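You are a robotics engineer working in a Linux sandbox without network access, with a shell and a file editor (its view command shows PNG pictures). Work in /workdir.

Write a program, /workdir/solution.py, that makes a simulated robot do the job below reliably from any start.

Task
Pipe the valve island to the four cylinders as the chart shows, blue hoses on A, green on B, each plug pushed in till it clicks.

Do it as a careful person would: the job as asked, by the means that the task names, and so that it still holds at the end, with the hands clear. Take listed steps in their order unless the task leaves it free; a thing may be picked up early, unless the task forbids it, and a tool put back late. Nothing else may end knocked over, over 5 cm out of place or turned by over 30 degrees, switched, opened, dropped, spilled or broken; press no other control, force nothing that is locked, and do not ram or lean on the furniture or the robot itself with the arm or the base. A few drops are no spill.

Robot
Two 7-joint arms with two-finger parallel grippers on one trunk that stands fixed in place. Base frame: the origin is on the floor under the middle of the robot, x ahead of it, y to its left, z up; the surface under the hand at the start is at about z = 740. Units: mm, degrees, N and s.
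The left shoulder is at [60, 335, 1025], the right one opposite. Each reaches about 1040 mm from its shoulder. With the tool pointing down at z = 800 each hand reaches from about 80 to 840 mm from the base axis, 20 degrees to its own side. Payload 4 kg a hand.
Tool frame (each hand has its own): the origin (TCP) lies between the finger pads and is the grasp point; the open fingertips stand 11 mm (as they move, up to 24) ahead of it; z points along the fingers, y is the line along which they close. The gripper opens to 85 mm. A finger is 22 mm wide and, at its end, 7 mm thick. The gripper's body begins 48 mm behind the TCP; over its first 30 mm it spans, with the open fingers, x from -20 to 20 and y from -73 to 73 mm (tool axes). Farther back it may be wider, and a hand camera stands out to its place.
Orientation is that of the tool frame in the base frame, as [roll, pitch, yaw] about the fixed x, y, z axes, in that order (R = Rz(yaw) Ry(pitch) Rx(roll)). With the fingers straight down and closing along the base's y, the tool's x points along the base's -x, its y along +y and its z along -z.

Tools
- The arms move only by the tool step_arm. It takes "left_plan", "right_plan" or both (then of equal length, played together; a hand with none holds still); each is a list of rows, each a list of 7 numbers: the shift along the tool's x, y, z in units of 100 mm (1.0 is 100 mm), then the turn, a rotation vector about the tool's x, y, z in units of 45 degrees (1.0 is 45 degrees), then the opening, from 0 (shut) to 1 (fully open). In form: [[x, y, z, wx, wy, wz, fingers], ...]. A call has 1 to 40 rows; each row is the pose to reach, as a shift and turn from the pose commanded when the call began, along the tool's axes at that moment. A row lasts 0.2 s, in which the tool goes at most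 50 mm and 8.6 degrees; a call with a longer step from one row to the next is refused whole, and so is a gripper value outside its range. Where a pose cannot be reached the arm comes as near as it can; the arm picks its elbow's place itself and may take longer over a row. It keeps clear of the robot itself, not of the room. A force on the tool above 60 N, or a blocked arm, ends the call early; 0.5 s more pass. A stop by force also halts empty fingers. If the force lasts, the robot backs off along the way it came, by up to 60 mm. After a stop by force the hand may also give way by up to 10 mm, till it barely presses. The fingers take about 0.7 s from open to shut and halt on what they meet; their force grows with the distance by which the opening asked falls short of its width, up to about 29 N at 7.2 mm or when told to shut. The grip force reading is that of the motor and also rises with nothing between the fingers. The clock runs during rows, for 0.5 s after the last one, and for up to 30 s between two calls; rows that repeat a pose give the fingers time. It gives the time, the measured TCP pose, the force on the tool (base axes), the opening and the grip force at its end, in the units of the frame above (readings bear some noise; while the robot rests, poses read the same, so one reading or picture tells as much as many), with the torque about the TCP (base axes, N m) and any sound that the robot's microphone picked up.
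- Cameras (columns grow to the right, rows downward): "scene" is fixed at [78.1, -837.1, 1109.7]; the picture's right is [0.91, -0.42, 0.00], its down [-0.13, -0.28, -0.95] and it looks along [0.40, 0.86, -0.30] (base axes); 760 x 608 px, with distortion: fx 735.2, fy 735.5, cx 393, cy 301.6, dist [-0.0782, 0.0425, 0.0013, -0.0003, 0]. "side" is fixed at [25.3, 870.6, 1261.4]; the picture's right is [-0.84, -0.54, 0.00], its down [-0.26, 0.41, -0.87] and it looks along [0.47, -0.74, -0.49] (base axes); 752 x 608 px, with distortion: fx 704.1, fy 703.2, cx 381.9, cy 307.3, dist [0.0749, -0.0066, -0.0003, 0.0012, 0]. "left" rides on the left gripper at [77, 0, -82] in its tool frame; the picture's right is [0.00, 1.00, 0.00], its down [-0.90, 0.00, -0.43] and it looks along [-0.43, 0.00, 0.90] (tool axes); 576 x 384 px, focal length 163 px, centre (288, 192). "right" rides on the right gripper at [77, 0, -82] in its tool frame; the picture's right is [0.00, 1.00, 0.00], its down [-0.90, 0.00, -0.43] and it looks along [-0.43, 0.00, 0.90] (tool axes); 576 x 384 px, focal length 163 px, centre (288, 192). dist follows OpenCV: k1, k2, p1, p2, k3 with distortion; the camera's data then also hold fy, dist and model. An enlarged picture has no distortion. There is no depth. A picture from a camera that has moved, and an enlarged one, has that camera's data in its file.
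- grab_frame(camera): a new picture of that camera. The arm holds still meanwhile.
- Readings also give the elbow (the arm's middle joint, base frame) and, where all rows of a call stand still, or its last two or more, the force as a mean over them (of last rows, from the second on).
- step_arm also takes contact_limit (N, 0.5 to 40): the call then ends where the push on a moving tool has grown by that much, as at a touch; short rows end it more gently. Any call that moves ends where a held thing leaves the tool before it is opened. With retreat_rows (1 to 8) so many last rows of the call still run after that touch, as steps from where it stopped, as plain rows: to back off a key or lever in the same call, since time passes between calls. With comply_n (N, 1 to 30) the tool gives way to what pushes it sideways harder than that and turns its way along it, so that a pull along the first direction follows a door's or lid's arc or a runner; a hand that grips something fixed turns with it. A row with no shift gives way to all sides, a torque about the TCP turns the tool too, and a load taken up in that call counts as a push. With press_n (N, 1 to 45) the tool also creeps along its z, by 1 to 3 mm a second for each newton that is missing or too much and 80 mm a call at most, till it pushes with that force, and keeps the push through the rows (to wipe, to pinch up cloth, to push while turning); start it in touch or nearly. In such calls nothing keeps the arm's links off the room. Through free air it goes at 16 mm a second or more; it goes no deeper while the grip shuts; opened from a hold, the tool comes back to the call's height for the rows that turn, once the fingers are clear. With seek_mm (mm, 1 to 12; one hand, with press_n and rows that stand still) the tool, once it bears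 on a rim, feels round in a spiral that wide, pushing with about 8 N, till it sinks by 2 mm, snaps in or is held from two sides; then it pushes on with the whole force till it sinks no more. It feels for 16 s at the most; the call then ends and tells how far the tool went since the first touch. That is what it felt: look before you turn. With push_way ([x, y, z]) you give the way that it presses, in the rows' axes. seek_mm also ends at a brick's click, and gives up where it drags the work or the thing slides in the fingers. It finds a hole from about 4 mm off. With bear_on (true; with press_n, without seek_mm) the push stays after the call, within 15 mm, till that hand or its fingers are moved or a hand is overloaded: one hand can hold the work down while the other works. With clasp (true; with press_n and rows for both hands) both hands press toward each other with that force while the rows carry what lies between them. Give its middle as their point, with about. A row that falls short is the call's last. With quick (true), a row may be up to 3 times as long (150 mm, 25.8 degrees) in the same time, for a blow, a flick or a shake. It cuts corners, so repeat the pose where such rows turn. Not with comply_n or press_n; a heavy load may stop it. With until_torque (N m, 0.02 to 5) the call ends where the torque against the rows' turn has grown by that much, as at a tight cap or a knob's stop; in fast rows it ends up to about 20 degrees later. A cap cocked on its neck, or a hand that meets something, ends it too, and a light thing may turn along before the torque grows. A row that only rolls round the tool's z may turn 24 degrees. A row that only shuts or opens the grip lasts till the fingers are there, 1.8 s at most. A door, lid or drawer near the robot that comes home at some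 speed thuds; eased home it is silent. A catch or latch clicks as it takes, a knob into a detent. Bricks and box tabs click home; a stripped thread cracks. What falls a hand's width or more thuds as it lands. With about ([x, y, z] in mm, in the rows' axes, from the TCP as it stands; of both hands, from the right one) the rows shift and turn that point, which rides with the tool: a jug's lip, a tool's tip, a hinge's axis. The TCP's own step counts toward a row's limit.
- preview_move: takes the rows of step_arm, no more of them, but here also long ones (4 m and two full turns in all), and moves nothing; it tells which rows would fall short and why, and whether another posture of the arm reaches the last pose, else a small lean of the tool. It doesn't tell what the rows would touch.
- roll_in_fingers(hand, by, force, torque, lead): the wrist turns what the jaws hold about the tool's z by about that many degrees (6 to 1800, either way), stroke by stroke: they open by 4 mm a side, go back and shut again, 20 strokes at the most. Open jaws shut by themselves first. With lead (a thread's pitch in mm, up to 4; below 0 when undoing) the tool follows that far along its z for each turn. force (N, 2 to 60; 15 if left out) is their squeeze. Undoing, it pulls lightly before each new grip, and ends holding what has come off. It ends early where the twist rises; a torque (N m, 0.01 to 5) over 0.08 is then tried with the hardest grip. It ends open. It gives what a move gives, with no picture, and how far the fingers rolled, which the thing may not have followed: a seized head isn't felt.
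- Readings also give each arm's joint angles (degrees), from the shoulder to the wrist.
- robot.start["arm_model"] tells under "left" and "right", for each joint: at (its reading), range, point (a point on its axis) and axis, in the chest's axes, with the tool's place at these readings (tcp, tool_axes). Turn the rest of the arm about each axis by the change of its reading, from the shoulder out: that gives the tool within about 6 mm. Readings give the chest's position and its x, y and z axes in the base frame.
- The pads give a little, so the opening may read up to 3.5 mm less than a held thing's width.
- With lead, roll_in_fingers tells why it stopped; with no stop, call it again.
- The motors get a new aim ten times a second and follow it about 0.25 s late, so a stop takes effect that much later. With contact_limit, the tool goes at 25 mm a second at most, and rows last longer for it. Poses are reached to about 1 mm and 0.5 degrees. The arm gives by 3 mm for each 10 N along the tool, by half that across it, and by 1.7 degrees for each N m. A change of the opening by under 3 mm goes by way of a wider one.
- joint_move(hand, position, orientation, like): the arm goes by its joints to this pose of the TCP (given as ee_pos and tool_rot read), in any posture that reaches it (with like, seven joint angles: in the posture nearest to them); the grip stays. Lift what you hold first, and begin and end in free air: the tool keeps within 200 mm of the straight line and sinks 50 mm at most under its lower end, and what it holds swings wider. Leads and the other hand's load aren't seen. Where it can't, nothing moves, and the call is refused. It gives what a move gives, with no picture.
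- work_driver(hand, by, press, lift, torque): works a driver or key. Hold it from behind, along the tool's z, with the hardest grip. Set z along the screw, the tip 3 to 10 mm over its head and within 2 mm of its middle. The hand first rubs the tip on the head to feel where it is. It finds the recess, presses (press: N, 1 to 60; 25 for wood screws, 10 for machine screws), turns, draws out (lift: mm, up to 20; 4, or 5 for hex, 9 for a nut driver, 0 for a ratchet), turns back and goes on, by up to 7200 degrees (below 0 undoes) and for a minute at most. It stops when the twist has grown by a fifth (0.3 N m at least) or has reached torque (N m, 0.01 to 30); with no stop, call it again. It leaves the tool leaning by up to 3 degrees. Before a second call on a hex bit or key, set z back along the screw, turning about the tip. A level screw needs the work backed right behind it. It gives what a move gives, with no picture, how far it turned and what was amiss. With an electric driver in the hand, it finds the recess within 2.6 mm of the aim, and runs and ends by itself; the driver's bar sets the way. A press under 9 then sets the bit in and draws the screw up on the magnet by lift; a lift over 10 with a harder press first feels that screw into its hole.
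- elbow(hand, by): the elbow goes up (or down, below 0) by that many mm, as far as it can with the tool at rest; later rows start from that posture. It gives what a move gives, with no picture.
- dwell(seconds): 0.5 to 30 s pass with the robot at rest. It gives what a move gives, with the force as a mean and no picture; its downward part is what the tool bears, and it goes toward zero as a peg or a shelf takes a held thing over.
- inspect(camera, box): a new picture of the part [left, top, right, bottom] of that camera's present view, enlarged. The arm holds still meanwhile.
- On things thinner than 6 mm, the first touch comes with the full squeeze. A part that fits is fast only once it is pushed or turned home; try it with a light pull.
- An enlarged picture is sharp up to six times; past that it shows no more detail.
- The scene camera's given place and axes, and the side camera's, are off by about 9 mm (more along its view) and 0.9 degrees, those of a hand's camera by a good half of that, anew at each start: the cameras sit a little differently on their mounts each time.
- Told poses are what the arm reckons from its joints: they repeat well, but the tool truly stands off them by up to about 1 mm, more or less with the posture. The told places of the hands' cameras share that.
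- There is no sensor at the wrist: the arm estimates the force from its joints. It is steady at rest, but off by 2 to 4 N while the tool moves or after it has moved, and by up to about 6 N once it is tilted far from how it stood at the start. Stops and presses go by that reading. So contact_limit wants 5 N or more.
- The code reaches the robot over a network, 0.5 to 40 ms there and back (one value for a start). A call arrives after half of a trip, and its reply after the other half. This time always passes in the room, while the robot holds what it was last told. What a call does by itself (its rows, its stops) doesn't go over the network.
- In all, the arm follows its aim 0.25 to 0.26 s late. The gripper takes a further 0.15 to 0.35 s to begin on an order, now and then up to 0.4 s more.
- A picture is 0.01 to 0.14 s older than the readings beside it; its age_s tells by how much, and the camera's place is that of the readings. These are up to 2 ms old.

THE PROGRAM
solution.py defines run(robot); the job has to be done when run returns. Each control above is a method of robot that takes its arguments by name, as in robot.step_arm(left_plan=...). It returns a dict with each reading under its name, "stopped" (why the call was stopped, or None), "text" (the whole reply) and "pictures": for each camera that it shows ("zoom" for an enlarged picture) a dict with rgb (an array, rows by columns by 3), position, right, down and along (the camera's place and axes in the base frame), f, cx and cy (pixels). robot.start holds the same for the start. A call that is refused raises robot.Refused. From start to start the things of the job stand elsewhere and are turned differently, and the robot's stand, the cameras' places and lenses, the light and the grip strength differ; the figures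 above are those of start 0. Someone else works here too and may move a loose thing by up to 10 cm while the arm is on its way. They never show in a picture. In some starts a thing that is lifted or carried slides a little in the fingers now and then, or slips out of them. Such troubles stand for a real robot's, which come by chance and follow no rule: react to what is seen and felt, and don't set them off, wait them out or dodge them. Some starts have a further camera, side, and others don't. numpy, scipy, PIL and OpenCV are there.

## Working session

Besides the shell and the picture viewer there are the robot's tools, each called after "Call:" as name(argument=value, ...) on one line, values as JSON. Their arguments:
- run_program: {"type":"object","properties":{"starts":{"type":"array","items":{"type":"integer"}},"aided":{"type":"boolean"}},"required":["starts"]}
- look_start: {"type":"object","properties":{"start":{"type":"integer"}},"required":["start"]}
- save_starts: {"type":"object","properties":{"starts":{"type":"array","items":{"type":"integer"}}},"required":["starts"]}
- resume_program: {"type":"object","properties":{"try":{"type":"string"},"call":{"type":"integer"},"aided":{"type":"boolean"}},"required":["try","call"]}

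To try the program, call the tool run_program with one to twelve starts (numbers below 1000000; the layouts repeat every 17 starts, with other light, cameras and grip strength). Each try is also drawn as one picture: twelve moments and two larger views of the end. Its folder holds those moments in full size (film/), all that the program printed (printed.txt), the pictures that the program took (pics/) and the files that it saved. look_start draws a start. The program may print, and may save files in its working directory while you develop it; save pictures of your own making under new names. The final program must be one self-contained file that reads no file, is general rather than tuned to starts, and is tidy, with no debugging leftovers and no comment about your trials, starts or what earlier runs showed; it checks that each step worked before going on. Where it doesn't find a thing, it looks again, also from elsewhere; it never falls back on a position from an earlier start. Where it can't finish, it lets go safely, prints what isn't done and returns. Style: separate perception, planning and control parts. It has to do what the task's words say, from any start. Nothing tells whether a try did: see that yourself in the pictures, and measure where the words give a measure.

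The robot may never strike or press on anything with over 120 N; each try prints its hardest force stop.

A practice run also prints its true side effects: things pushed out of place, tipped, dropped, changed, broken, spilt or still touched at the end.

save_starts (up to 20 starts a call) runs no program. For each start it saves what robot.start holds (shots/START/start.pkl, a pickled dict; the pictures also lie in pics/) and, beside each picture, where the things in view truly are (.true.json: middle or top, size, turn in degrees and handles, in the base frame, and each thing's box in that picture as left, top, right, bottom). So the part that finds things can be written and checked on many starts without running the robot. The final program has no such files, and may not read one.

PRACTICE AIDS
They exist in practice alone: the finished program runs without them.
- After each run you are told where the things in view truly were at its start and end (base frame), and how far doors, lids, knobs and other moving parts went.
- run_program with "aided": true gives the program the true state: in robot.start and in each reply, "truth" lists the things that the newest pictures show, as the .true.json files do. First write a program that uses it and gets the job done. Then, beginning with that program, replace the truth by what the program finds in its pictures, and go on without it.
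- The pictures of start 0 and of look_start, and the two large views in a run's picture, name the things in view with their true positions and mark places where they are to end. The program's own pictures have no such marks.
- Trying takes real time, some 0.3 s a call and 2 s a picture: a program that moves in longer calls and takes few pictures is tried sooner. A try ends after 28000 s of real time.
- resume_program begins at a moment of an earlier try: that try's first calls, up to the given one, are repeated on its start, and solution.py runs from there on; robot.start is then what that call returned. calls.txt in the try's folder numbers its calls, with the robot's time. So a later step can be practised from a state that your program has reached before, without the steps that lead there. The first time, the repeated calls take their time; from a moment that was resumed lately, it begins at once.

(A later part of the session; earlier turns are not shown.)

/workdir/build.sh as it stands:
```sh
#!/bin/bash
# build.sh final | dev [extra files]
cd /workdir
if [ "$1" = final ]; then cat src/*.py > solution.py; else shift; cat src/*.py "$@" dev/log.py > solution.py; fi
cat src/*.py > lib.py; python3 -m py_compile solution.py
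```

```bash
cd /workdir; cat src/e_plan.py
```

```text
# =============================================================================
# Planning
# =============================================================================

CARRY_HEIGHT = 67.0                         # of the fingertips, over plugs and cylinders
WORK_DEPTH = 245.0                          # of the table before the face, less a margin
WORK_HALF_WIDTH = 605.0

# The gripper's half depth and half width at some heights over the fingertips.
GRIPPER_SLICES = np.array([(0, 11, 18), (10, 11, 18), (11, 11, 24.5), (37, 13, 24.5),
                           (51, 19, 43), (72, 20, 55), (93, 38, 64), (140, 80, 64)])
GRIPPER_POINTS = np.vstack([
    grid([-1, 0, 1], np.linspace(-1, 1, 7), 1).reshape(-1, 3)
    * [*(np.interp(height, GRIPPER_SLICES[:, 0], half) for half in GRIPPER_SLICES.T[1:]), FINGER_REACH - height]
    for height in np.arange(0.0, 141.0, 4.0)])

# The manifold, its valves, the chart and the cylinders as boxes in the panel's frame.
FIXTURES = [((0, -125, -50), (110, 125, 61)), ((5, -117, -50), (110, 117, 88)), ((130, -240, -50), (300, 240, 280))] + [
    ((0, PORT_OFFSETS[port] - 44, -50), (105, PORT_OFFSETS[port] + 14, CYLINDER_HEIGHT)) for port in CYLINDER_PORTS]

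# Leans of the tool as (pitch, roll), the most upright first.
LEANS = sorted(itertools.product((0, 10, 20), (0, 5, -5, 10, -10, 15, -15, 20, -20, 25, -25)),
               key=lambda lean: 1.6 * lean[0] + abs(lean[1]))


def gripper_gap(scene, pose):
    """How near the gripper comes to the fixtures and the seated plugs."""
    plugs = [((-45, PORT_OFFSETS[port] - 8, 38), (0, PORT_OFFSETS[port] + 8, 54)) for port in scene.seated]
    low, high = np.moveaxis(np.array(FIXTURES + plugs, float), 1, 0)
    points = scene.panel.local(pose.world(GRIPPER_POINTS))[:, None]
    return float(np.maximum(low - points, points - high).max(axis=2).min())


def plan_grips(scene, handle):
    """The tool poses that pinch a handle clear of the fixtures, the most upright first."""
    height = handle.origin[2] - scene.panel.origin[2]
    perched = height > CYLINDER_HEIGHT
    for lean, roll in LEANS:
        pitch = lean + max(handle.pitch, -8.0)
        corner = (FINGER_HALF_WIDTH * abs(np.sin(np.radians(pitch)))
                  + (handle.radius + FINGER_THICKNESS) * abs(np.sin(np.radians(roll))))
        depth = min(5.0 if perched else 5.7, height - corner - 0.5 + 0.03 * abs(roll))
        pose = tool_pose(handle.origin, handle.heading, pitch, roll, (0, 0, FINGER_REACH - depth))
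        if depth > (-0.5 if handle.radius > TUBE_RADIUS else 0.9) and all(
                gripper_gap(scene, pose.advanced(z=-back)) > (-1.0 if perched else 2.0) for back in (0, 25, 50)):
            yield pose


def foreign_cover(view, handle, along):
    """For each place along a handle, the width in mm of other hoses beside and over it."""
    pixel = view.camera.local(handle.origin)[2] / view.focal
    across = np.arange(-handle.radius - 11.0, handle.radius + 11.1)
    patch = Frame(handle.origin, attitude(handle.heading)).world(grid(along, across, 0))
    inner = np.abs(across) <= handle.radius + 2.0 + 1.2 * pixel
    others = np.where(inner, presence(view, OTHER_COLOUR[handle.colour], patch), any_hose(view, patch))
    own = np.full(len(along), 2.0 * TUBE_RADIUS + 1.0)
    if handle.radius > TUBE_RADIUS:
        x, margin = along - GRIP_SETBACK, 2.0 + 4.0 * pixel
        own = np.select([np.abs(x) < BODY_HALF + margin, x > 0.0], [np.inf, 0.0], own)
    same = np.sum(presence(view, handle.colour, patch[:, inner]) > 0.6, axis=1)
    return np.sum(others > 0.6, axis=1) + np.maximum(same - own - 3.0 * pixel, 0.0)


def way_in(scene, view, handle):
    """How far along a handle the fingers can come down without meeting another hose, or None.

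    From there they slide to the handle and sweep aside whatever lies by it.
    """
    grip = next(plan_grips(scene, handle), None)
    if grip is None:
        return None
    along = np.arange(-60.0, 61.0)
    cover = foreign_cover(view, handle, along)
    for offset in (0, 6, -6, 12, -12, 18, -18, 24, -24, 30, -30, 36, -36, 42):
        if (cover[np.abs(along - offset) <= FINGER_HALF_WIDTH + 1.0].sum() <= 6.0
                and min(cover[(along - offset) // 24 == end].sum() for end in (-1, 0)) <= 25.0
                and (offset == 0 or gripper_gap(scene, grip.shifted(offset * level(handle.heading))) > 1.0)):
            return offset
    return None


def under_bows(scene, points):
    """How far points lie inside the bows of the fitted hoses; below zero, how far outside."""
    places = scene.panel.local(points)[..., :2]
    depth = np.full(places.shape[:-1], -np.inf)
    for link in scene.bows:
        offsets = PORT_OFFSETS[list(link)]
        half_span = np.ptp(offsets) / 2.0 + TUBE_RADIUS
        size = np.array([BODY_HALF + TAIL + max(0.53 * TUBE_LENGTH - 0.75 * half_span, 40.0), half_span])
        across = np.sin(np.linspace(-np.pi / 2.0, np.pi / 2.0, 81))
        bow = np.column_stack([-np.cbrt(1.0 - np.abs(across) ** 3), across]) * size
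        centred = places - [0.0, offsets.mean()]
        inside = np.sum(np.abs(centred / size) ** 3, axis=-1) < 1.0
        depth = np.maximum(depth, cKDTree(bow).query(centred)[0] * np.where(inside, 1.0, -1.0))
    return depth


def overhang(panel, points):
    """How far points lie beyond the part of the table that a hose cannot slide off."""
    x, y, _ = np.moveaxis(panel.local(points), -1, 0)
    return np.maximum(np.maximum(-x - WORK_DEPTH, np.abs(y) - WORK_HALF_WIDTH), 0.0)


def trespass(panel, points):
    """How far points lie outside the ground where the fingers can pick things up freely."""
    x, y, _ = np.moveaxis(panel.local(points), -1, 0)
    return np.maximum.reduce([overhang(panel, points), np.minimum(x + 60.0, 350.0 - np.abs(y)), x - 100.0])


def count_near(places, place):
    return sum(distance(place[:2], other[:2]) < 15.0 for other in places)


def sweeps_off(scene, plug):
    """From 0 to 1: may this hose, springing straight from its port, sweep another off the table?"""
    line = scene.panel.local(plug.tube)
    xs, ys, _ = line[np.argsort(line[:, 1])].T
    others = [scene.panel.local(other.tube).T for other in scene.plugs if other not in (plug, plug.mate)]
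    in_the_way = any((x < np.interp(y, ys, xs, -np.inf, -np.inf)).any() for x, y, _ in others)
    return in_the_way * ramp(-line[-1, 0], WORK_DEPTH - 55.0, WORK_DEPTH - 5.0)


def choose_start(scene, links, side, setbacks, any_side):
    """The plug to begin a hose with, and its port; None twice if there is none.

    The hoses nearest to the face go first and make the widest, shallowest bows, so
    that few bows hang over loose hoses. The end for the valve goes first, which leaves
    the other end out in the open. A hose that hangs over the table's edge goes before
    all others. The setbacks are places where a try has failed.
    """
    choices = [(np.inf, None, None)]
    for colour in COLOURS:
        same = [link for link in links if COLOURS[link[0] % 2] == colour]
        plugs = scene.coloured(colour) if same else []
        for plug in plugs + [scene.hidden_end(plug) for plug in plugs if plug.mate is None]:
            link = max(same, key=lambda ports: np.ptp(PORT_OFFSETS[list(ports)]))
            near, far = scene.panel.local([plug.origin, plug.tube[-1]])
            port = max(link) if far[1] > near[1] else min(link)
            way = unit(far - near) * TUBE_LENGTH / 2.0
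            middle = near + way if plug.seen else far - way
            if side * middle[1] > 0.0 or any_side:
                hindered = not plug.seen or way_in(scene, scene.view, plug.handle) is None
                slipping = plug.seen and overhang(scene.panel, plug.tube).max() > 50.0
                cost = (-(0.8 * near[0] + 0.2 * far[0]) / 100.0 + 0.2 * hindered + 5.0 * (port == link[1])
                        + 2.0 * sweeps_off(scene, plug) - 7.0 * slipping
                        + 0.08 * count_near(setbacks, plug.origin) ** 2 + 9.0 * (side * middle[1] < 0.0))
                choices.append((cost, plug, port))
    return min(choices, key=lambda choice: choice[0])[1:]


def choose_end(scene, anchor, before, patient):
    """The free plug of the hose in a port, and whether it surely is that hose's."""
    ends = scene.free_ends(anchor, before) + [(np.inf, None)] * 2
    (cost, plug), (next_cost, _) = ends[:2]
    if cost > 8.0:
        return scene.hidden_end(seated_plug(scene.panel, anchor)), False
    return plug, cost < (4.0 if patient else -5.0) and next_cost - cost > 8.0


def lookout_for(scene, plug):
    """A place in the panel's frame to look down on a plug and its hose from."""
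    x, y, _ = scene.panel.local(0.7 * plug.origin + 0.3 * plug.tube[-1])
    return float(np.clip(x - 20.0, -230.0, -10.0)), float(np.clip(y, -480.0, 480.0))


def free_spot(scene, side):
    """A bare place on the table beside the row."""
    spots = grid(np.arange(-160, 61, 10), side * np.arange(370, 521, 10), 0).reshape(-1, 3)
    merit = np.minimum(scene.room()(scene.panel.world(spots)), 55.0) - 0.02 * np.linalg.norm(spots, axis=1)
    return scene.panel.world(spots[np.argmax(merit)])


def lifted(panel, pose):
    """The pose drawn back along the fingers to the height for carrying."""
    rise = max(panel.origin[2] + CARRY_HEIGHT + FINGER_REACH - pose.origin[2], 25.0)
    return pose.advanced(z=rise / pose.axes[2, 2])


def setback(held):
    """How far a held plug's middle is ahead of the fingers' middle."""
    return -held.origin[0]


def presenting(held, mouth, gap):
    """The tool pose that holds the plug in line with a port, its tip so far before it."""
    upright = mouth.axes @ FINGERS_DOWN
    turn, _ = Rotation.align_vectors([mouth.axes[:, 0], UP], [upright @ held.axes[:, 0], UP], [1e4, 1.0])
    axes = turn.as_matrix() @ upright
    return Frame(mouth.world([-gap, 0, 0]) - axes @ held.world([TIP, 0, 0]), axes)


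def carry_path(panel, grip, goal):
    """Waypoints from a grip to a pose before a port, over the plugs that are seated."""
    def before_face(pose, depth):
        return pose.shifted(-panel.axes[:, 0] * max(panel.local(pose.origin)[0] + depth, 0.0))

    start, end = lifted(panel, grip), lifted(panel, goal)
    return [start, before_face(start, 75.0), before_face(end, 75.0), end, goal]


@dataclass
class Shift:
    """Take a hose by a handle and move it so that a plug comes to lie free."""
    handle: Handle
    goal: Frame

    def tool_goal(self, handle, grip):
        """Where a hand that has this grip on the handle has to go."""
        return self.goal.carry(Frame(handle.origin, attitude(handle.heading, handle.pitch)).adopt(grip))


def hose_handles(scene, plug, anchored):
    """The handles on a plug's hose that the gripper can get at."""
    panel, line = scene.panel, plug.tube
    handles = [end.handle for end in (plug, plug.mate) if end is not None and end.seen]
    for i in range(3, len(line) - (14 if anchored else 3), 2):
        heading = (heading_of(line[i - 2] - line[i + 2]) + 90.0) % 180.0 - 90.0
        if under_bows(scene, line[i]) < -16.0 and overhang(panel, line[i]) < 25.0:
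            handles.append(Handle(np.r_[line[i, :2], panel.origin[2] + TUBE_RADIUS], attitude(heading),
                                  plug.colour, TUBE_RADIUS))
    return [handle for handle in handles
            if presence(scene.view, plug.colour, handle.world(grid([-5, 0, 5], [-1, 1], 0))).mean() > 0.2
            and any(plan_grips(scene, handle))]


def landing_cost(scene, room, anchor, places, headings):
    """How bad each of these places and headings is for a plug to lie in."""
    panel = scene.panel
    clearance = np.min([room(places + x * level(headings)) for x in (-14, -3, 8, 16)], axis=0)
    cost = (6.0 * (1.0 - ramp(clearance, 10.0, 22.0)) + 1.5 * (1.0 - ramp(clearance, 22.0, 36.0))
            + trespass(panel, places) / 5.0 + 3.0 * ramp(under_bows(scene, places), -30.0, 0.0)
            + ramp(-panel.local(places)[:, 0], WORK_DEPTH - 50.0, WORK_DEPTH)
            + np.maximum(np.abs(wrap(headings - panel.heading)) - 115.0, 0.0) / 10.0)
    if anchor is not None:
        # From a port a hose springs out to a length that depends on its bearing.
        chords = places - panel.mouths[anchor]
        bearings = np.degrees(np.arccos(-unit(chords) @ panel.axes[:, 0]))
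        relaxed = TUBE_LENGTH * (1.1 - 0.3 * np.minimum(bearings / 90.0, 1.0) ** 2)
        cost += (np.maximum(relaxed - np.linalg.norm(chords, axis=1), 0.0) / 10.0
                 + overhang(panel, panel.mouths[anchor] + unit(chords) * (relaxed[:, None] + 40.0)) / 5.0
                 + 5.0 * (chords @ panel.axes[:, 1] * PORT_OFFSETS[anchor] < 0.0))
    return cost


def far_end_after(handle, far_end, goals, turns):
    """Where a hose's far end comes to lie: it follows a push, and the more of a swing the nearer it is."""
    rest, outward = distance(handle.origin, far_end), heading_of(far_end - handle.origin)
    pushed = far_end + np.outer((goals - handle.origin) @ level(outward), level(outward))
    swung = goals + rest * level(outward + turns)
    return swung + (pushed - swung) * ramp(rest, 170.0, 420.0)


def plan_shift(scene, plug, handles, anchor, setbacks):
    """The best shift of a hose that frees its plug, or None.

    The handle swings round the plug and then draws it along. The plug follows a
    pull well, but a push or a sideways move only from a handle close to it.
    The anchor is the port that holds the hose's other end, if any.
    """
    panel, room = scene.panel, scene.room(but=plug)
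    turns, ways, lengths = grid(np.arange(-90, 91, 7.5), np.arange(0, 360, 7.5),
                                np.arange(30, 391, 15)).reshape(-1, 3).T
    landings = plug.origin + lengths[:, None] * level(ways)
    common = landing_cost(scene, room, anchor, landings, plug.heading + turns) + lengths / 100.0 + np.abs(turns) / 150.0
    far_end = plug.tube[-1] + TAIL * unit(plug.tube[-1] - plug.tube[-2])
    best, best_cost = None, 40.0
    for handle in handles:
        length = distance(handle.origin[:2], plug.origin[:2])
        outward = heading_of(handle.origin - plug.origin) + turns
        goals = landings + length * level(outward)
        along, across = lengths * level(ways - outward).T[:2]
        lag = np.minimum(np.abs(across), length ** 3 / 30000.0) + np.maximum(-along, 0.0) * length / 300.0
        caught = ramp(under_bows(scene, handle.origin), -16.0, 0.0)
        cost = (common + lag / 8.0 + trespass(panel, goals) + length / 200.0 + caught * (2.0 + lengths / 10.0)
                + 3.0 * ramp(under_bows(scene, goals), -25.0, 0.0) + 1.0 - ramp(room(goals), 10.0, 30.0)
                + np.maximum(np.abs(handle.heading + turns) - 120.0, 0.0) / 5.0
                + 2.0 * count_near(setbacks, handle.origin) + 5.0 * (way_in(scene, scene.view, handle) is None))
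        if anchor is None:
            cost += np.maximum(overhang(panel, far_end_after(handle, far_end, goals, turns))
                               - overhang(panel, far_end), 0.0) / 2.0
        else:
            span = np.linalg.norm(goals - panel.mouth(anchor).world([-60, 0, 0]), axis=1)
            cost += np.maximum(span - (TUBE_LENGTH - length - 35.0), 0.0) / 3.0
        i = np.argmin(cost)
        if cost[i] < best_cost:
            goal = Frame(np.r_[goals[i, :2], panel.origin[2] + handle.radius + 1.5],
                         attitude(handle.heading + turns[i]))
            best, best_cost = Shift(handle, goal), cost[i]
    return best
```

```bash
cd /workdir; cat src/g_skills.py
```

```text
# ---- Getting to know the place -------------------------------------------------

# Places to look down from, in the panel's frame, for the left arm.
LOOKOUTS = ((-160, 220), (-130, 400), (-150, 40), (-30, 340), (-230, 260), (-150, -130))


def look_over(arm, x, y):
    """A wide view of the table from above this place in the panel's frame."""
    place = arm.panel.world([x, y, 420.0])
    if not (arm.visit(place, arm.panel.heading, spot=arm.lens.camera.origin, opening=PLUG_OPENING) and arm.in_posture):
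        arm.park(afresh=True)
        arm.visit(place, arm.panel.heading, spot=arm.lens.camera.origin, opening=PLUG_OPENING)
    return arm.look(arm.panel.world([x + 40.0, y, 0]), 2.0)


def spot_panel(arm):
    """Find the row of ports roughly."""
    arm.visit([500.0, arm.side * 100.0, 1080.0], 0.0)
    for x, y in ((400, 0), (400, 120), (400, -120), (480, 0), (320, 0), (540, 60)):
        if arm.visit([x, y, 1030.0], 0.0, 32.0, opening=FULL_OPENING):
            arm.panel = find_panel(arm.look([x + 170.0, y, TABLE_Z + PORT_HEIGHT], 1.6), TABLE_Z)
            if arm.panel is not None:
                return True
    return False


def feel_table(arm):
    """Measure the table's height with a light touch."""
    spot = free_spot(Scene(look_over(arm, -130.0, arm.side * 380.0), arm.panel), arm.side)
    touch = tool_pose(spot + FINGER_REACH * UP, arm.panel.heading)
    if arm.reaches(touch.shifted(100.0 * UP), touch):
        arm.move(touch.shifted(100.0 * UP), touch.shifted(25.0 * UP), opening=15.0)
        if not arm.move(touch.shifted(-25.0 * UP), speed=10.0, contact_limit=7.0):
            arm.panel = arm.panel.shifted((arm.pose.origin[2] - touch.origin[2]) * UP)
        arm.move(touch.shifted(100.0 * UP))


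def calibrate(arm):
    """Fit the panel and the camera's mount to views of the rings from several sides."""
    sightings, angles = [], set()
    for y, heading in ((30, 0), (110, 70), (170, -70), (235, 0), (130, 0), (200, -50), (60, 50)):
        panel = arm.panel
        if arm.visit(panel.world([-95, arm.side * y, 100]), panel.heading + arm.side * heading, opening=FULL_OPENING):
            seen = sight_rings(arm.look(panel.world([0, arm.side * y, PORT_HEIGHT]), 2.0), panel)
            if len(seen) >= 2:
                sightings += seen
                angles.add((np.sign(heading), y))
        if len(angles) >= 4 and len(dict(angles)) == 3:
            panel, mount, miss = adjust(panel, arm.mount, sightings, arm.table_z)
            if miss < 1.5:
                arm.panel, arm.mount = panel, mount
                return True
    return False


def read_labels(arm, attempt):
    """Pictures of the labels on this arm's two cylinders, by their ports A."""
    panel, y = arm.panel, arm.side * 231.0
    place = panel.world([-10 - 25 * attempt, y - 30 * attempt * arm.side, SAFE_HEIGHT])
    arm.move(arm.pose.shifted(max(place[2] - arm.pose.origin[2], 0.0) * UP))
    arm.visit(place, panel.heading, 10.0 + 10.0 * attempt, opening=FULL_OPENING)
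    view = arm.look(panel.world([5, y, 55]), 3.0)
    return {port: cylinder_label(view, panel, port) for port in CYLINDER_PORTS if PORT_OFFSETS[port] * y > 0}


def read_chart(arm, attempt):
    """Pictures of the chart's four names, or None."""
    panel = arm.panel
    places = ((-10, 0, 280, 52), (-40, 70, 300, 50), (-30, -60, 240, 58), (-70, 0, 300, 56))
    for x, y, z, pitch in places[attempt:] + places[:attempt]:
        if arm.visit(panel.world([x, arm.side * y, z]), panel.heading, pitch, opening=FULL_OPENING):
            words = chart_words(arm.look(panel.world([170, 0, 110]), 1.6))
            if words is not None:
                return words
    return None


# ---- Handling a hose -----------------------------------------------------------

def look_down(arm, thing):
    """A close view from straight above, or None if it is out of reach."""
    if arm.visit(thing.origin + 200.0 * UP, thing.heading, spot=arm.lens.camera.origin):
        return arm.look(thing.origin, 3.5)
    return None


def examine(arm, scene, plug):
    """A plug's exact pose and a view of it from above; None if it is no longer there."""
    above = look_down(arm, plug)
    plug = above and find_again(above, plug, scene.view)
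    if plug is None or not arm.visit(plug.origin + 115.0 * UP, plug.heading):
        return None, above
    return measure_plug(above, arm.look(plug.origin, 5.0), plug, arm.table_z), above


def take(arm, handle, grip, offset):
    """Come down so far along a handle, slide to it and shut the fingers.

    Gives False, with the hand clear, if that fails.
    """
    opening = PLUG_OPENING if handle.radius > TUBE_RADIUS else TUBE_OPENING
    entry = grip.shifted(offset * level(handle.heading))
    if (arm.move(entry.advanced(z=-100.0), entry.advanced(z=-52.0), opening=opening, speed=150.0)
            and arm.move(entry.advanced(z=-17.0), speed=25.0, contact_limit=12.0)):
        arm.move(entry, speed=25.0, contact_limit=10.0)
        if offset and entry.local(arm.pose.origin)[2] > -5.0:
            arm.move(grip, speed=25.0, contact_limit=12.0)
        if distance(arm.pose.origin, grip.origin) < 5.0:
            arm.pinch(0.0)
            if 1.72 * handle.radius - 2.5 < arm.width < 2.0 * handle.radius + 1.5:
                return True
    let_go(arm, opening)
    return False


def take_plug(arm, plug, grip, offset):
    """Grip a plug and see how it sits. Gives it in the tool's frame, or None with the hand clear."""
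    if not take(arm, plug.handle, grip, offset):
        return None
    reached = grip.advanced(z=grip.local(arm.pose.origin)[2])
    planned = reached.adopt(replace(plug, axes=attitude(plug.heading, plug.pitch)))
    for tries_left in (2, 1, 0):
        held = held_plug(arm, arm.look(arm.pose.world(planned.origin), 4.0), planned)
        if held is None or not arm.holds_plug:
            break
        held = planned.advanced(planned.local(held.origin)[0])
        if 0.8 < setback(held) < 9.0 or not tries_left:
            return held
        arm.pinch(PLUG_OPENING)
        arm.move(arm.pose.shifted((setback(held) - GRIP_SETBACK - 1.5) * level(plug.heading)), contact_limit=12.0)
        arm.pinch(0.0)
    let_go(arm)
    return None


def held_plug(arm, view, held):
    plug = measure_held(view, arm.pose.carry(held))
    return plug and arm.pose.adopt(plug)


def let_go(arm, opening=PLUG_OPENING):
    if arm.opening != opening:
        arm.pinch(opening)
    arm.rise()


def set_down(arm, pose):
    """Carry what the hand holds gently to a pose on the table, and let go of it.

    If the hose holds the hand back on the way, it is laid down there.
    """
    path = carry_path(arm.panel, arm.pose, pose)
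    if not arm.move(*path[:-1], pose.advanced(z=-20.0), contact_limit=10.0):
        back = 20.0 * level(heading_of(path[0].origin - arm.pose.origin))
        pose = arm.pose.shifted(back + (pose.origin[2] - arm.pose.origin[2]) * UP)
    if arm.width > 1.0:
        arm.move(pose, speed=25.0, contact_limit=7.0)
    let_go(arm, 30.0)


def shift_hose(arm, scene, shift):
    """Carry out a shift. False if its handle could not be taken."""
    handle = shift.handle
    if handle.radius > TUBE_RADIUS:
        plug, view = examine(arm, scene, Plug(handle.origin, handle.axes, handle.colour).advanced(GRIP_SETBACK))
        handle = plug and plug.handle
    else:
        view = look_down(arm, handle)
        handle = view and find_tube(view, handle)
    offset = handle and way_in(scene, view, handle)
    if handle is None or (offset is None and under_bows(scene, handle.origin) > -25.0):
        return False
    for grip in itertools.islice(plan_grips(scene, handle), 8):
        goal = shift.tool_goal(handle, grip)
        if arm.reaches(grip, *carry_path(arm.panel, grip, goal)):
            if not take(arm, handle, grip, offset or 0):
                return False
            set_down(arm, goal)
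            return True
    return False


def make_room(arm, scene, plug, anchor, setbacks):
    """Shift a plug's hose so that the plug lies free. Places that were tried join the setbacks."""
    handles = hose_handles(scene, plug, anchor is not None)
    for _ in range(3):
        shift = plan_shift(scene, plug, handles, anchor, setbacks)
        if shift is None:
            break
        setbacks.append(shift.handle.origin)
        if shift_hose(arm, scene, shift):
            return True
    if not plug.seen:
        setbacks.append(plug.origin)
    return False


# ---- Seating a plug ------------------------------------------------------------

SIGHTING_GAP = 13.0                         # from a tip to its port, for the two to show apart


def line_up(arm, held, port):
    """Aim the held plug at a port by sight. Gives the plug in the tool's frame (or None) and the port's mouth."""
    mouth = arm.panel.mouth(port)
    for _ in range(3):
        arm.move(presenting(held, mouth, SIGHTING_GAP), speed=25.0, rest=2, contact_limit=12.0)
        if not arm.holds_plug:
            break
        view = arm.look(mouth.world([-24, 0, 0]), 4.0)
        before, held = held, held_plug(arm, view, held)
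        if held is None or not -0.5 < setback(held) < 14.0 or abs(held.pitch) > 28.0:
            break
        ring = find_ring(view, arm.panel, port, 5.0, likeness=0.6)
        if ring is not None:
            sight = unit(ring - view.camera.origin)
            mouth = replace(mouth, origin=ring + sight * (sight @ (arm.panel.mouths[port] - ring)))
        if distance(held.world([TIP, 0, 0]), before.world([TIP, 0, 0])) < 2.5:
            return held, mouth
    return None, mouth


def enter(arm, held, mouth):
    """Bring the stem into the bore, feeling for it if the tip meets the rim."""
    def inside():
        return mouth.local(arm.pose.carry(held).world([TIP, 0, 0]))[0] > 4.0

    arm.move(presenting(held, mouth, 2.5), speed=20.0, rest=1)
    arm.move(presenting(held, mouth, 1.0), presenting(held, mouth, -7.0), speed=10.0, contact_limit=11.0)
    if arm.holds_plug and not inside():
        arm.move(arm.pose, rest=1, press_n=16.0, seek_mm=4.0, push_way=(mouth.axes[:, 0] @ arm.pose.axes).tolist())
    return arm.holds_plug and inside()


def push_home(arm, listen=True):
    """Push the plug in till it clicks, then try it with a light pull."""
    inward = arm.panel.axes[:, 0]
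    for force in (17.0, 23.0, 30.0):
        arm.move(arm.pose.shifted(26.0 * inward), speed=12.0, contact_limit=force)
        home = arm.pose
        press = max(-arm.reading("ft_force") @ inward, 0.0)
        arm.move(home.shifted(-(0.4 * press + 4.5) * inward), speed=20.0, rest=2)
        if not arm.holds_plug:
            break
        if (home.origin - arm.pose.origin) @ inward < 2.5 and (arm.heard("snap") or not listen):
            return arm.move(arm.pose.shifted(2.5 * inward))
    return False


def seat(arm, held, port):
    """Carry the held plug to its port, seat it and let go. If that fails, the hand keeps its grip."""
    lift, *path = carry_path(arm.panel, arm.pose, presenting(held, arm.panel.mouth(port), SIGHTING_GAP + 3.0))
    if setback(held) < -0.5 or not (arm.move(lift, contact_limit=16.0) and arm.move(*path, speed=120.0)):
        return False
    for _ in range(3):
        held, mouth = line_up(arm, held, port)
        if held is None:
            break
        if enter(arm, held, mouth) and push_home(arm):
            let_go(arm, RELEASE_OPENING)
            return True
        if not arm.holds_plug:
            break
        arm.move(presenting(held, mouth, SIGHTING_GAP), speed=20.0, contact_limit=12.0)
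    return False


def fit(arm, scene, seen, port, anchor, setbacks):
    """Pick up a plug and seat it. One that cannot be gripped where it lies is moved instead."""
    plug, view = examine(arm, scene, seen)
    failures = count_near(setbacks, seen.origin)
    setbacks.append(seen.origin)
    offset = plug and way_in(scene, view, plug.handle)
    if plug is not None and (failures % 4 == 3 if offset is None else failures % 3 != 2):
        for grip in itertools.islice(plan_grips(scene, plug.handle), 12):
            goal = presenting(grip.adopt(plug), arm.panel.mouth(port), 0.0)
            if arm.reaches(grip, *carry_path(arm.panel, grip, goal)):
                held = take_plug(arm, plug, grip, offset or 0)
                if held is None or seat(arm, held, port):
                    return held is not None
                if arm.width > 1.0:
                    aside = plan_shift(scene, plug, [plug.handle], anchor, [])
                    set_down(arm, aside.tool_goal(plug.handle, grip) if aside else grip)
                let_go(arm, max(arm.opening, PLUG_OPENING))
                # The plug may have left the fingers and stayed in the port.
                return secure(arm, port, check_ports(arm, [port]).get(port))
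    if failures or plug is not None:
        make_room(arm, scene, seen, anchor, setbacks)
    return False


def secure(arm, port, out):
    """Whether a plug seen so far out of its port is home, after another push if it needs one."""
    if out is None or is_home(out):
        return is_home(out)
    handle = seated_plug(arm.panel, port).advanced(-out).handle
    grip = tool_pose(handle.origin, handle.heading, spot=(0, 0, FINGER_REACH - 5.0))
    done = take(arm, handle, grip, 0) and push_home(arm, listen=False)
    let_go(arm, RELEASE_OPENING)
    return done


def check_ports(arm, ports):
    """For each of these ports, how far its plug stands out; None if it has no plug."""
    found = {}
    for x in (-70.0, -25.0, -120.0):
        for group in np.arange(len(PORT_OFFSETS)).reshape(-1, 4):
            unsure = [port for port in group if port in ports and not is_home(found.get(port))]
            y = PORT_OFFSETS[group].mean()
            if unsure and arm.visit(arm.panel.world([x, y, 260.0]), arm.panel.heading, spot=arm.lens.camera.origin):
                view = arm.look(arm.panel.world([-15, y, PORT_HEIGHT]), 4.0)
                for port in unsure:
                    out = standing_out(view, arm.panel, port)
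                    found[int(port)] = found.get(port) if out is None else out
    return found


def is_home(out):
    return out is not None and out < 2.5
```

```bash
cd /workdir; cat src/f_arm.py; ./build.sh dev; cat sum.py
```

```text
# =============================================================================
# Control
# =============================================================================

SAFE_HEIGHT = 160.0                         # of the TCP over the table, clear of the valves


class Arm:
    """One arm with its gripper and camera, and the panel as this arm reckons it."""

    # Elbow out and wrist turned over: the hand can then face to either side.
    POSTURE = (-65, 35, -100, 85, -146, -101, -30)

    def __init__(self, robot, name):
        self.robot, self.name, self.side = robot, name, SIDES[name]
        self.reply = robot.start
        self.opening = self.width
        self.sounds = []
        self.mount = np.zeros(6)
        self.panel = None
        picture = robot.grab_frame(camera=name)["pictures"][name]
        self.lens = View(picture, self.pose.adopt(camera_frame(picture)), self.mount)   # in the tool's frame

    # ---- Readings ----

    def reading(self, key):
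        return np.array(self.reply[f"{self.name}_{key}"], float)

    @property
    def pose(self):
        axes = Rotation.from_euler("xyz", self.reading("tool_rot"), degrees=True).as_matrix()
        return Frame(self.reading("ee_pos"), axes)

    @property
    def width(self):
        return float(self.reading("grip_width"))

    @property
    def holds_plug(self):
        return self.opening == 0.0 and 2.0 * BODY_FLAT - 3.0 < self.width < 2.0 * BODY_RADIUS + 1.5

    @property
    def calibrated(self):
        return bool(self.mount.any())

    @property
    def table_z(self):
        return TABLE_Z if self.panel is None else self.panel.origin[2]

    @property
    def in_posture(self):
        turn, bend, twist = self.reading("joint angles")[:3]
        return bend > 12.0 and abs(turn) < 100.0 and -130.0 < twist < -30.0

    def heard(self, sound):
        return any(sound in heard for heard in self.sounds)

    def look(self, point, zoom):
        """A picture round a point, enlarged so many times."""
        full = np.array(self.lens.rgb.shape[1::-1])
        size = np.round(full / zoom)
        corner = np.clip(np.round(self.lens.project(self.pose.local(point)) - size / 2), 0, full - size)
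        reply = self.robot.inspect(camera=self.name, box=[int(v) for v in (*corner, *(corner + size))])
        return View(reply["pictures"]["zoom"], self.pose.carry(self.lens.told), self.mount)

    # ---- Moves ----

    def note(self, reply):
        self.reply = reply
        if reply.get("heard"):
            self.sounds.append(str(reply["heard"]))
        return not reply["stopped"]

    def rows(self, start, poses):
        grip = float(np.clip(self.opening / FULL_OPENING, 0.0, 1.0))
        return [[*(start.local(pose.origin) / 100.0).tolist(),
                 *(to_rotvec(start.axes.T @ pose.axes) / 45.0).tolist(), grip] for pose in poses]

    def move(self, *waypoints, opening=None, speed=220.0, rest=0, **options):
        """Go through the waypoints and rest for so many rows. False if stopped early."""
        if opening is not None:
            self.opening = opening
        poses = interpolate([self.pose, *waypoints], 0.2 * speed) + [waypoints[-1]] * rest
        while poses:
            start = self.pose
            poses = interpolate([start, poses[0]], 48.0) + poses[1:]
            part = list(itertools.takewhile(lambda pose: turn_between(start, pose) < 170.0, poses[:40]))
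            plan = {f"{self.name}_plan": self.rows(start, part)}
            if not self.note(self.robot.step_arm(**plan, **options)):
                return False
            poses = poses[len(part):]
        return True

    def pinch(self, opening):
        return self.move(self.pose, opening=opening, rest=1)

    def reaches(self, *waypoints):
        plan = {f"{self.name}_plan": self.rows(self.pose, waypoints)}
        return "fall short" not in self.robot.preview_move(**plan)["text"]

    def visit(self, point, heading, pitch=0.0, spot=(0.0, 0.0, 0.0), opening=None):
        """Bring a spot of the tool to a point in free air, leaning if the reach needs it."""
        for lean, roll in ((0, 0), (0, 12), (0, -12), (14, 0), (14, 14), (14, -14), (-12, 0), (0, 24), (0, -24)):
            path = route(self.pose, tool_pose(point, heading, pitch + lean, roll, spot))
            if self.reaches(*path):
                return self.move(*path, opening=opening, rest=3)
        return False

    def rise(self):
        """Draw the fingers back till they are above everything, slipping off a hose that hangs on them."""
        for retreat in (50.0, 50.0, -30.0, 0.0):
            pose = self.pose
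            rise = self.table_z + SAFE_HEIGHT - pose.origin[2]
            if rise < 3.0 or self.move(pose.advanced(z=rise / pose.axes[2, 2]), contact_limit=12.0):
                return
            self.move(self.pose.advanced(retreat, 15.0), opening=self.opening + 10.0, contact_limit=12.0)

    def park(self, afresh=False):
        """Go out of the way; afresh, also into the working posture."""
        pose = tool_pose([470.0, self.side * 500.0, 1090.0], 0.0)
        if afresh or not self.in_posture or not self.reaches(pose):
            if self.pose.origin[2] < self.table_z + 240.0 and self.reaches(self.pose.shifted(120.0 * UP)):
                self.move(self.pose.shifted(120.0 * UP))
            self.take_posture(pose, self.POSTURE)
        elif distance(self.pose.origin, pose.origin) > 20.0:
            self.move(pose)

    def take_posture(self, pose, joints):
        """Swing to a pose in the posture nearest to these joint angles."""
        angles = Rotation.from_matrix(pose.axes).as_euler("xyz", degrees=True)
        try:
            return self.note(self.robot.joint_move(hand=self.name, position=pose.origin.tolist(),
                                                   orientation=angles.tolist(), like=[float(j) for j in joints]))
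        except self.robot.Refused:
            return False


def turn_between(a, b):
    return float(np.linalg.norm(to_rotvec(a.axes.T @ b.axes)))


def route(start, end):
    """Waypoints between two fingers-down poses that do not turn the wrist round the back."""
    headings = [heading_of(-pose.axes[:, 0]) for pose in (start, end)]
    if 150.0 < np.ptp(headings) < 320.0:
        return [tool_pose((start.origin + end.origin) / 2.0, np.mean(headings)), end]
    return [end]


def interpolate(waypoints, stride):
    """Poses along the waypoints, each within one row's reach of the one before."""
    poses = []
    for a, b in zip(waypoints, waypoints[1:]):
        turn = to_rotvec(a.axes.T @ b.axes)
        count = int(max(distance(a.origin, b.origin) / stride, np.linalg.norm(turn) / 8.3)) + 1
        poses += [Frame(a.origin + (b.origin - a.origin) * share, a.axes @ from_rotvec(turn * share))
                  for share in np.arange(1, count + 1) / count]
    return poses
import sys,glob,re
for d in sorted(glob.glob('runs/%s_*'%sys.argv[1]),key=lambda d:int(d.split('start')[1])):
    L=open(d+'/log.txt').read().splitlines(); o=[]; t=0
    for l in L:
        m=re.search(r' t(\d+)/',l)
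        if m: t=m.group(1)
        w=l.split()
        if not w: continue
        if l.startswith('@'):
            n=w[0]
            if w[1]=='seat': o.append(w[3] if w[2]=='True' else 'FAIL%s%s'%(w[3],n))
            elif w[1]=='RESULT': o.append(' '.join(w[2:]))
            elif w[1]=='shift_hose': o.append('shift'+w[2][0]+n)
            elif w[1]=='take' and w[2]=='True':
                m=re.search(r'in (\S+),roll (\S+) pitch ([-\d]+)',l); s=''.join(k+v for k,v in zip('irp',m.groups()) if abs(int(v))>5)
                if s: o.append('['+s+']')
            elif w[2] in('False','None','()') and w[1]!='feel_table' or w[2].startswith('(None'): (o and o[-1].startswith('no-'+w[1])) or o.append('no-'+w[1]+n)
        elif l.startswith('  #'):
            if 'joint' in w[1] and int(w[0][1:])>6: o.append('J'+w[0])
            elif 'stopped' in l and 'CONTACT' not in l or 'REFUSED' in l: o.append('STOP'+w[0])
            elif re.search(r'\] (?!snap|stopped)[a-z]+ ',l.split(' j ')[-1]) and ' j ' in l: o.append('SOUND'+w[0])
        elif 'Error' in l: o.append(l[:80])
    print(d[5:],'t'+str(t),' '.join(o[:45]+o[45:][-1:]))
```

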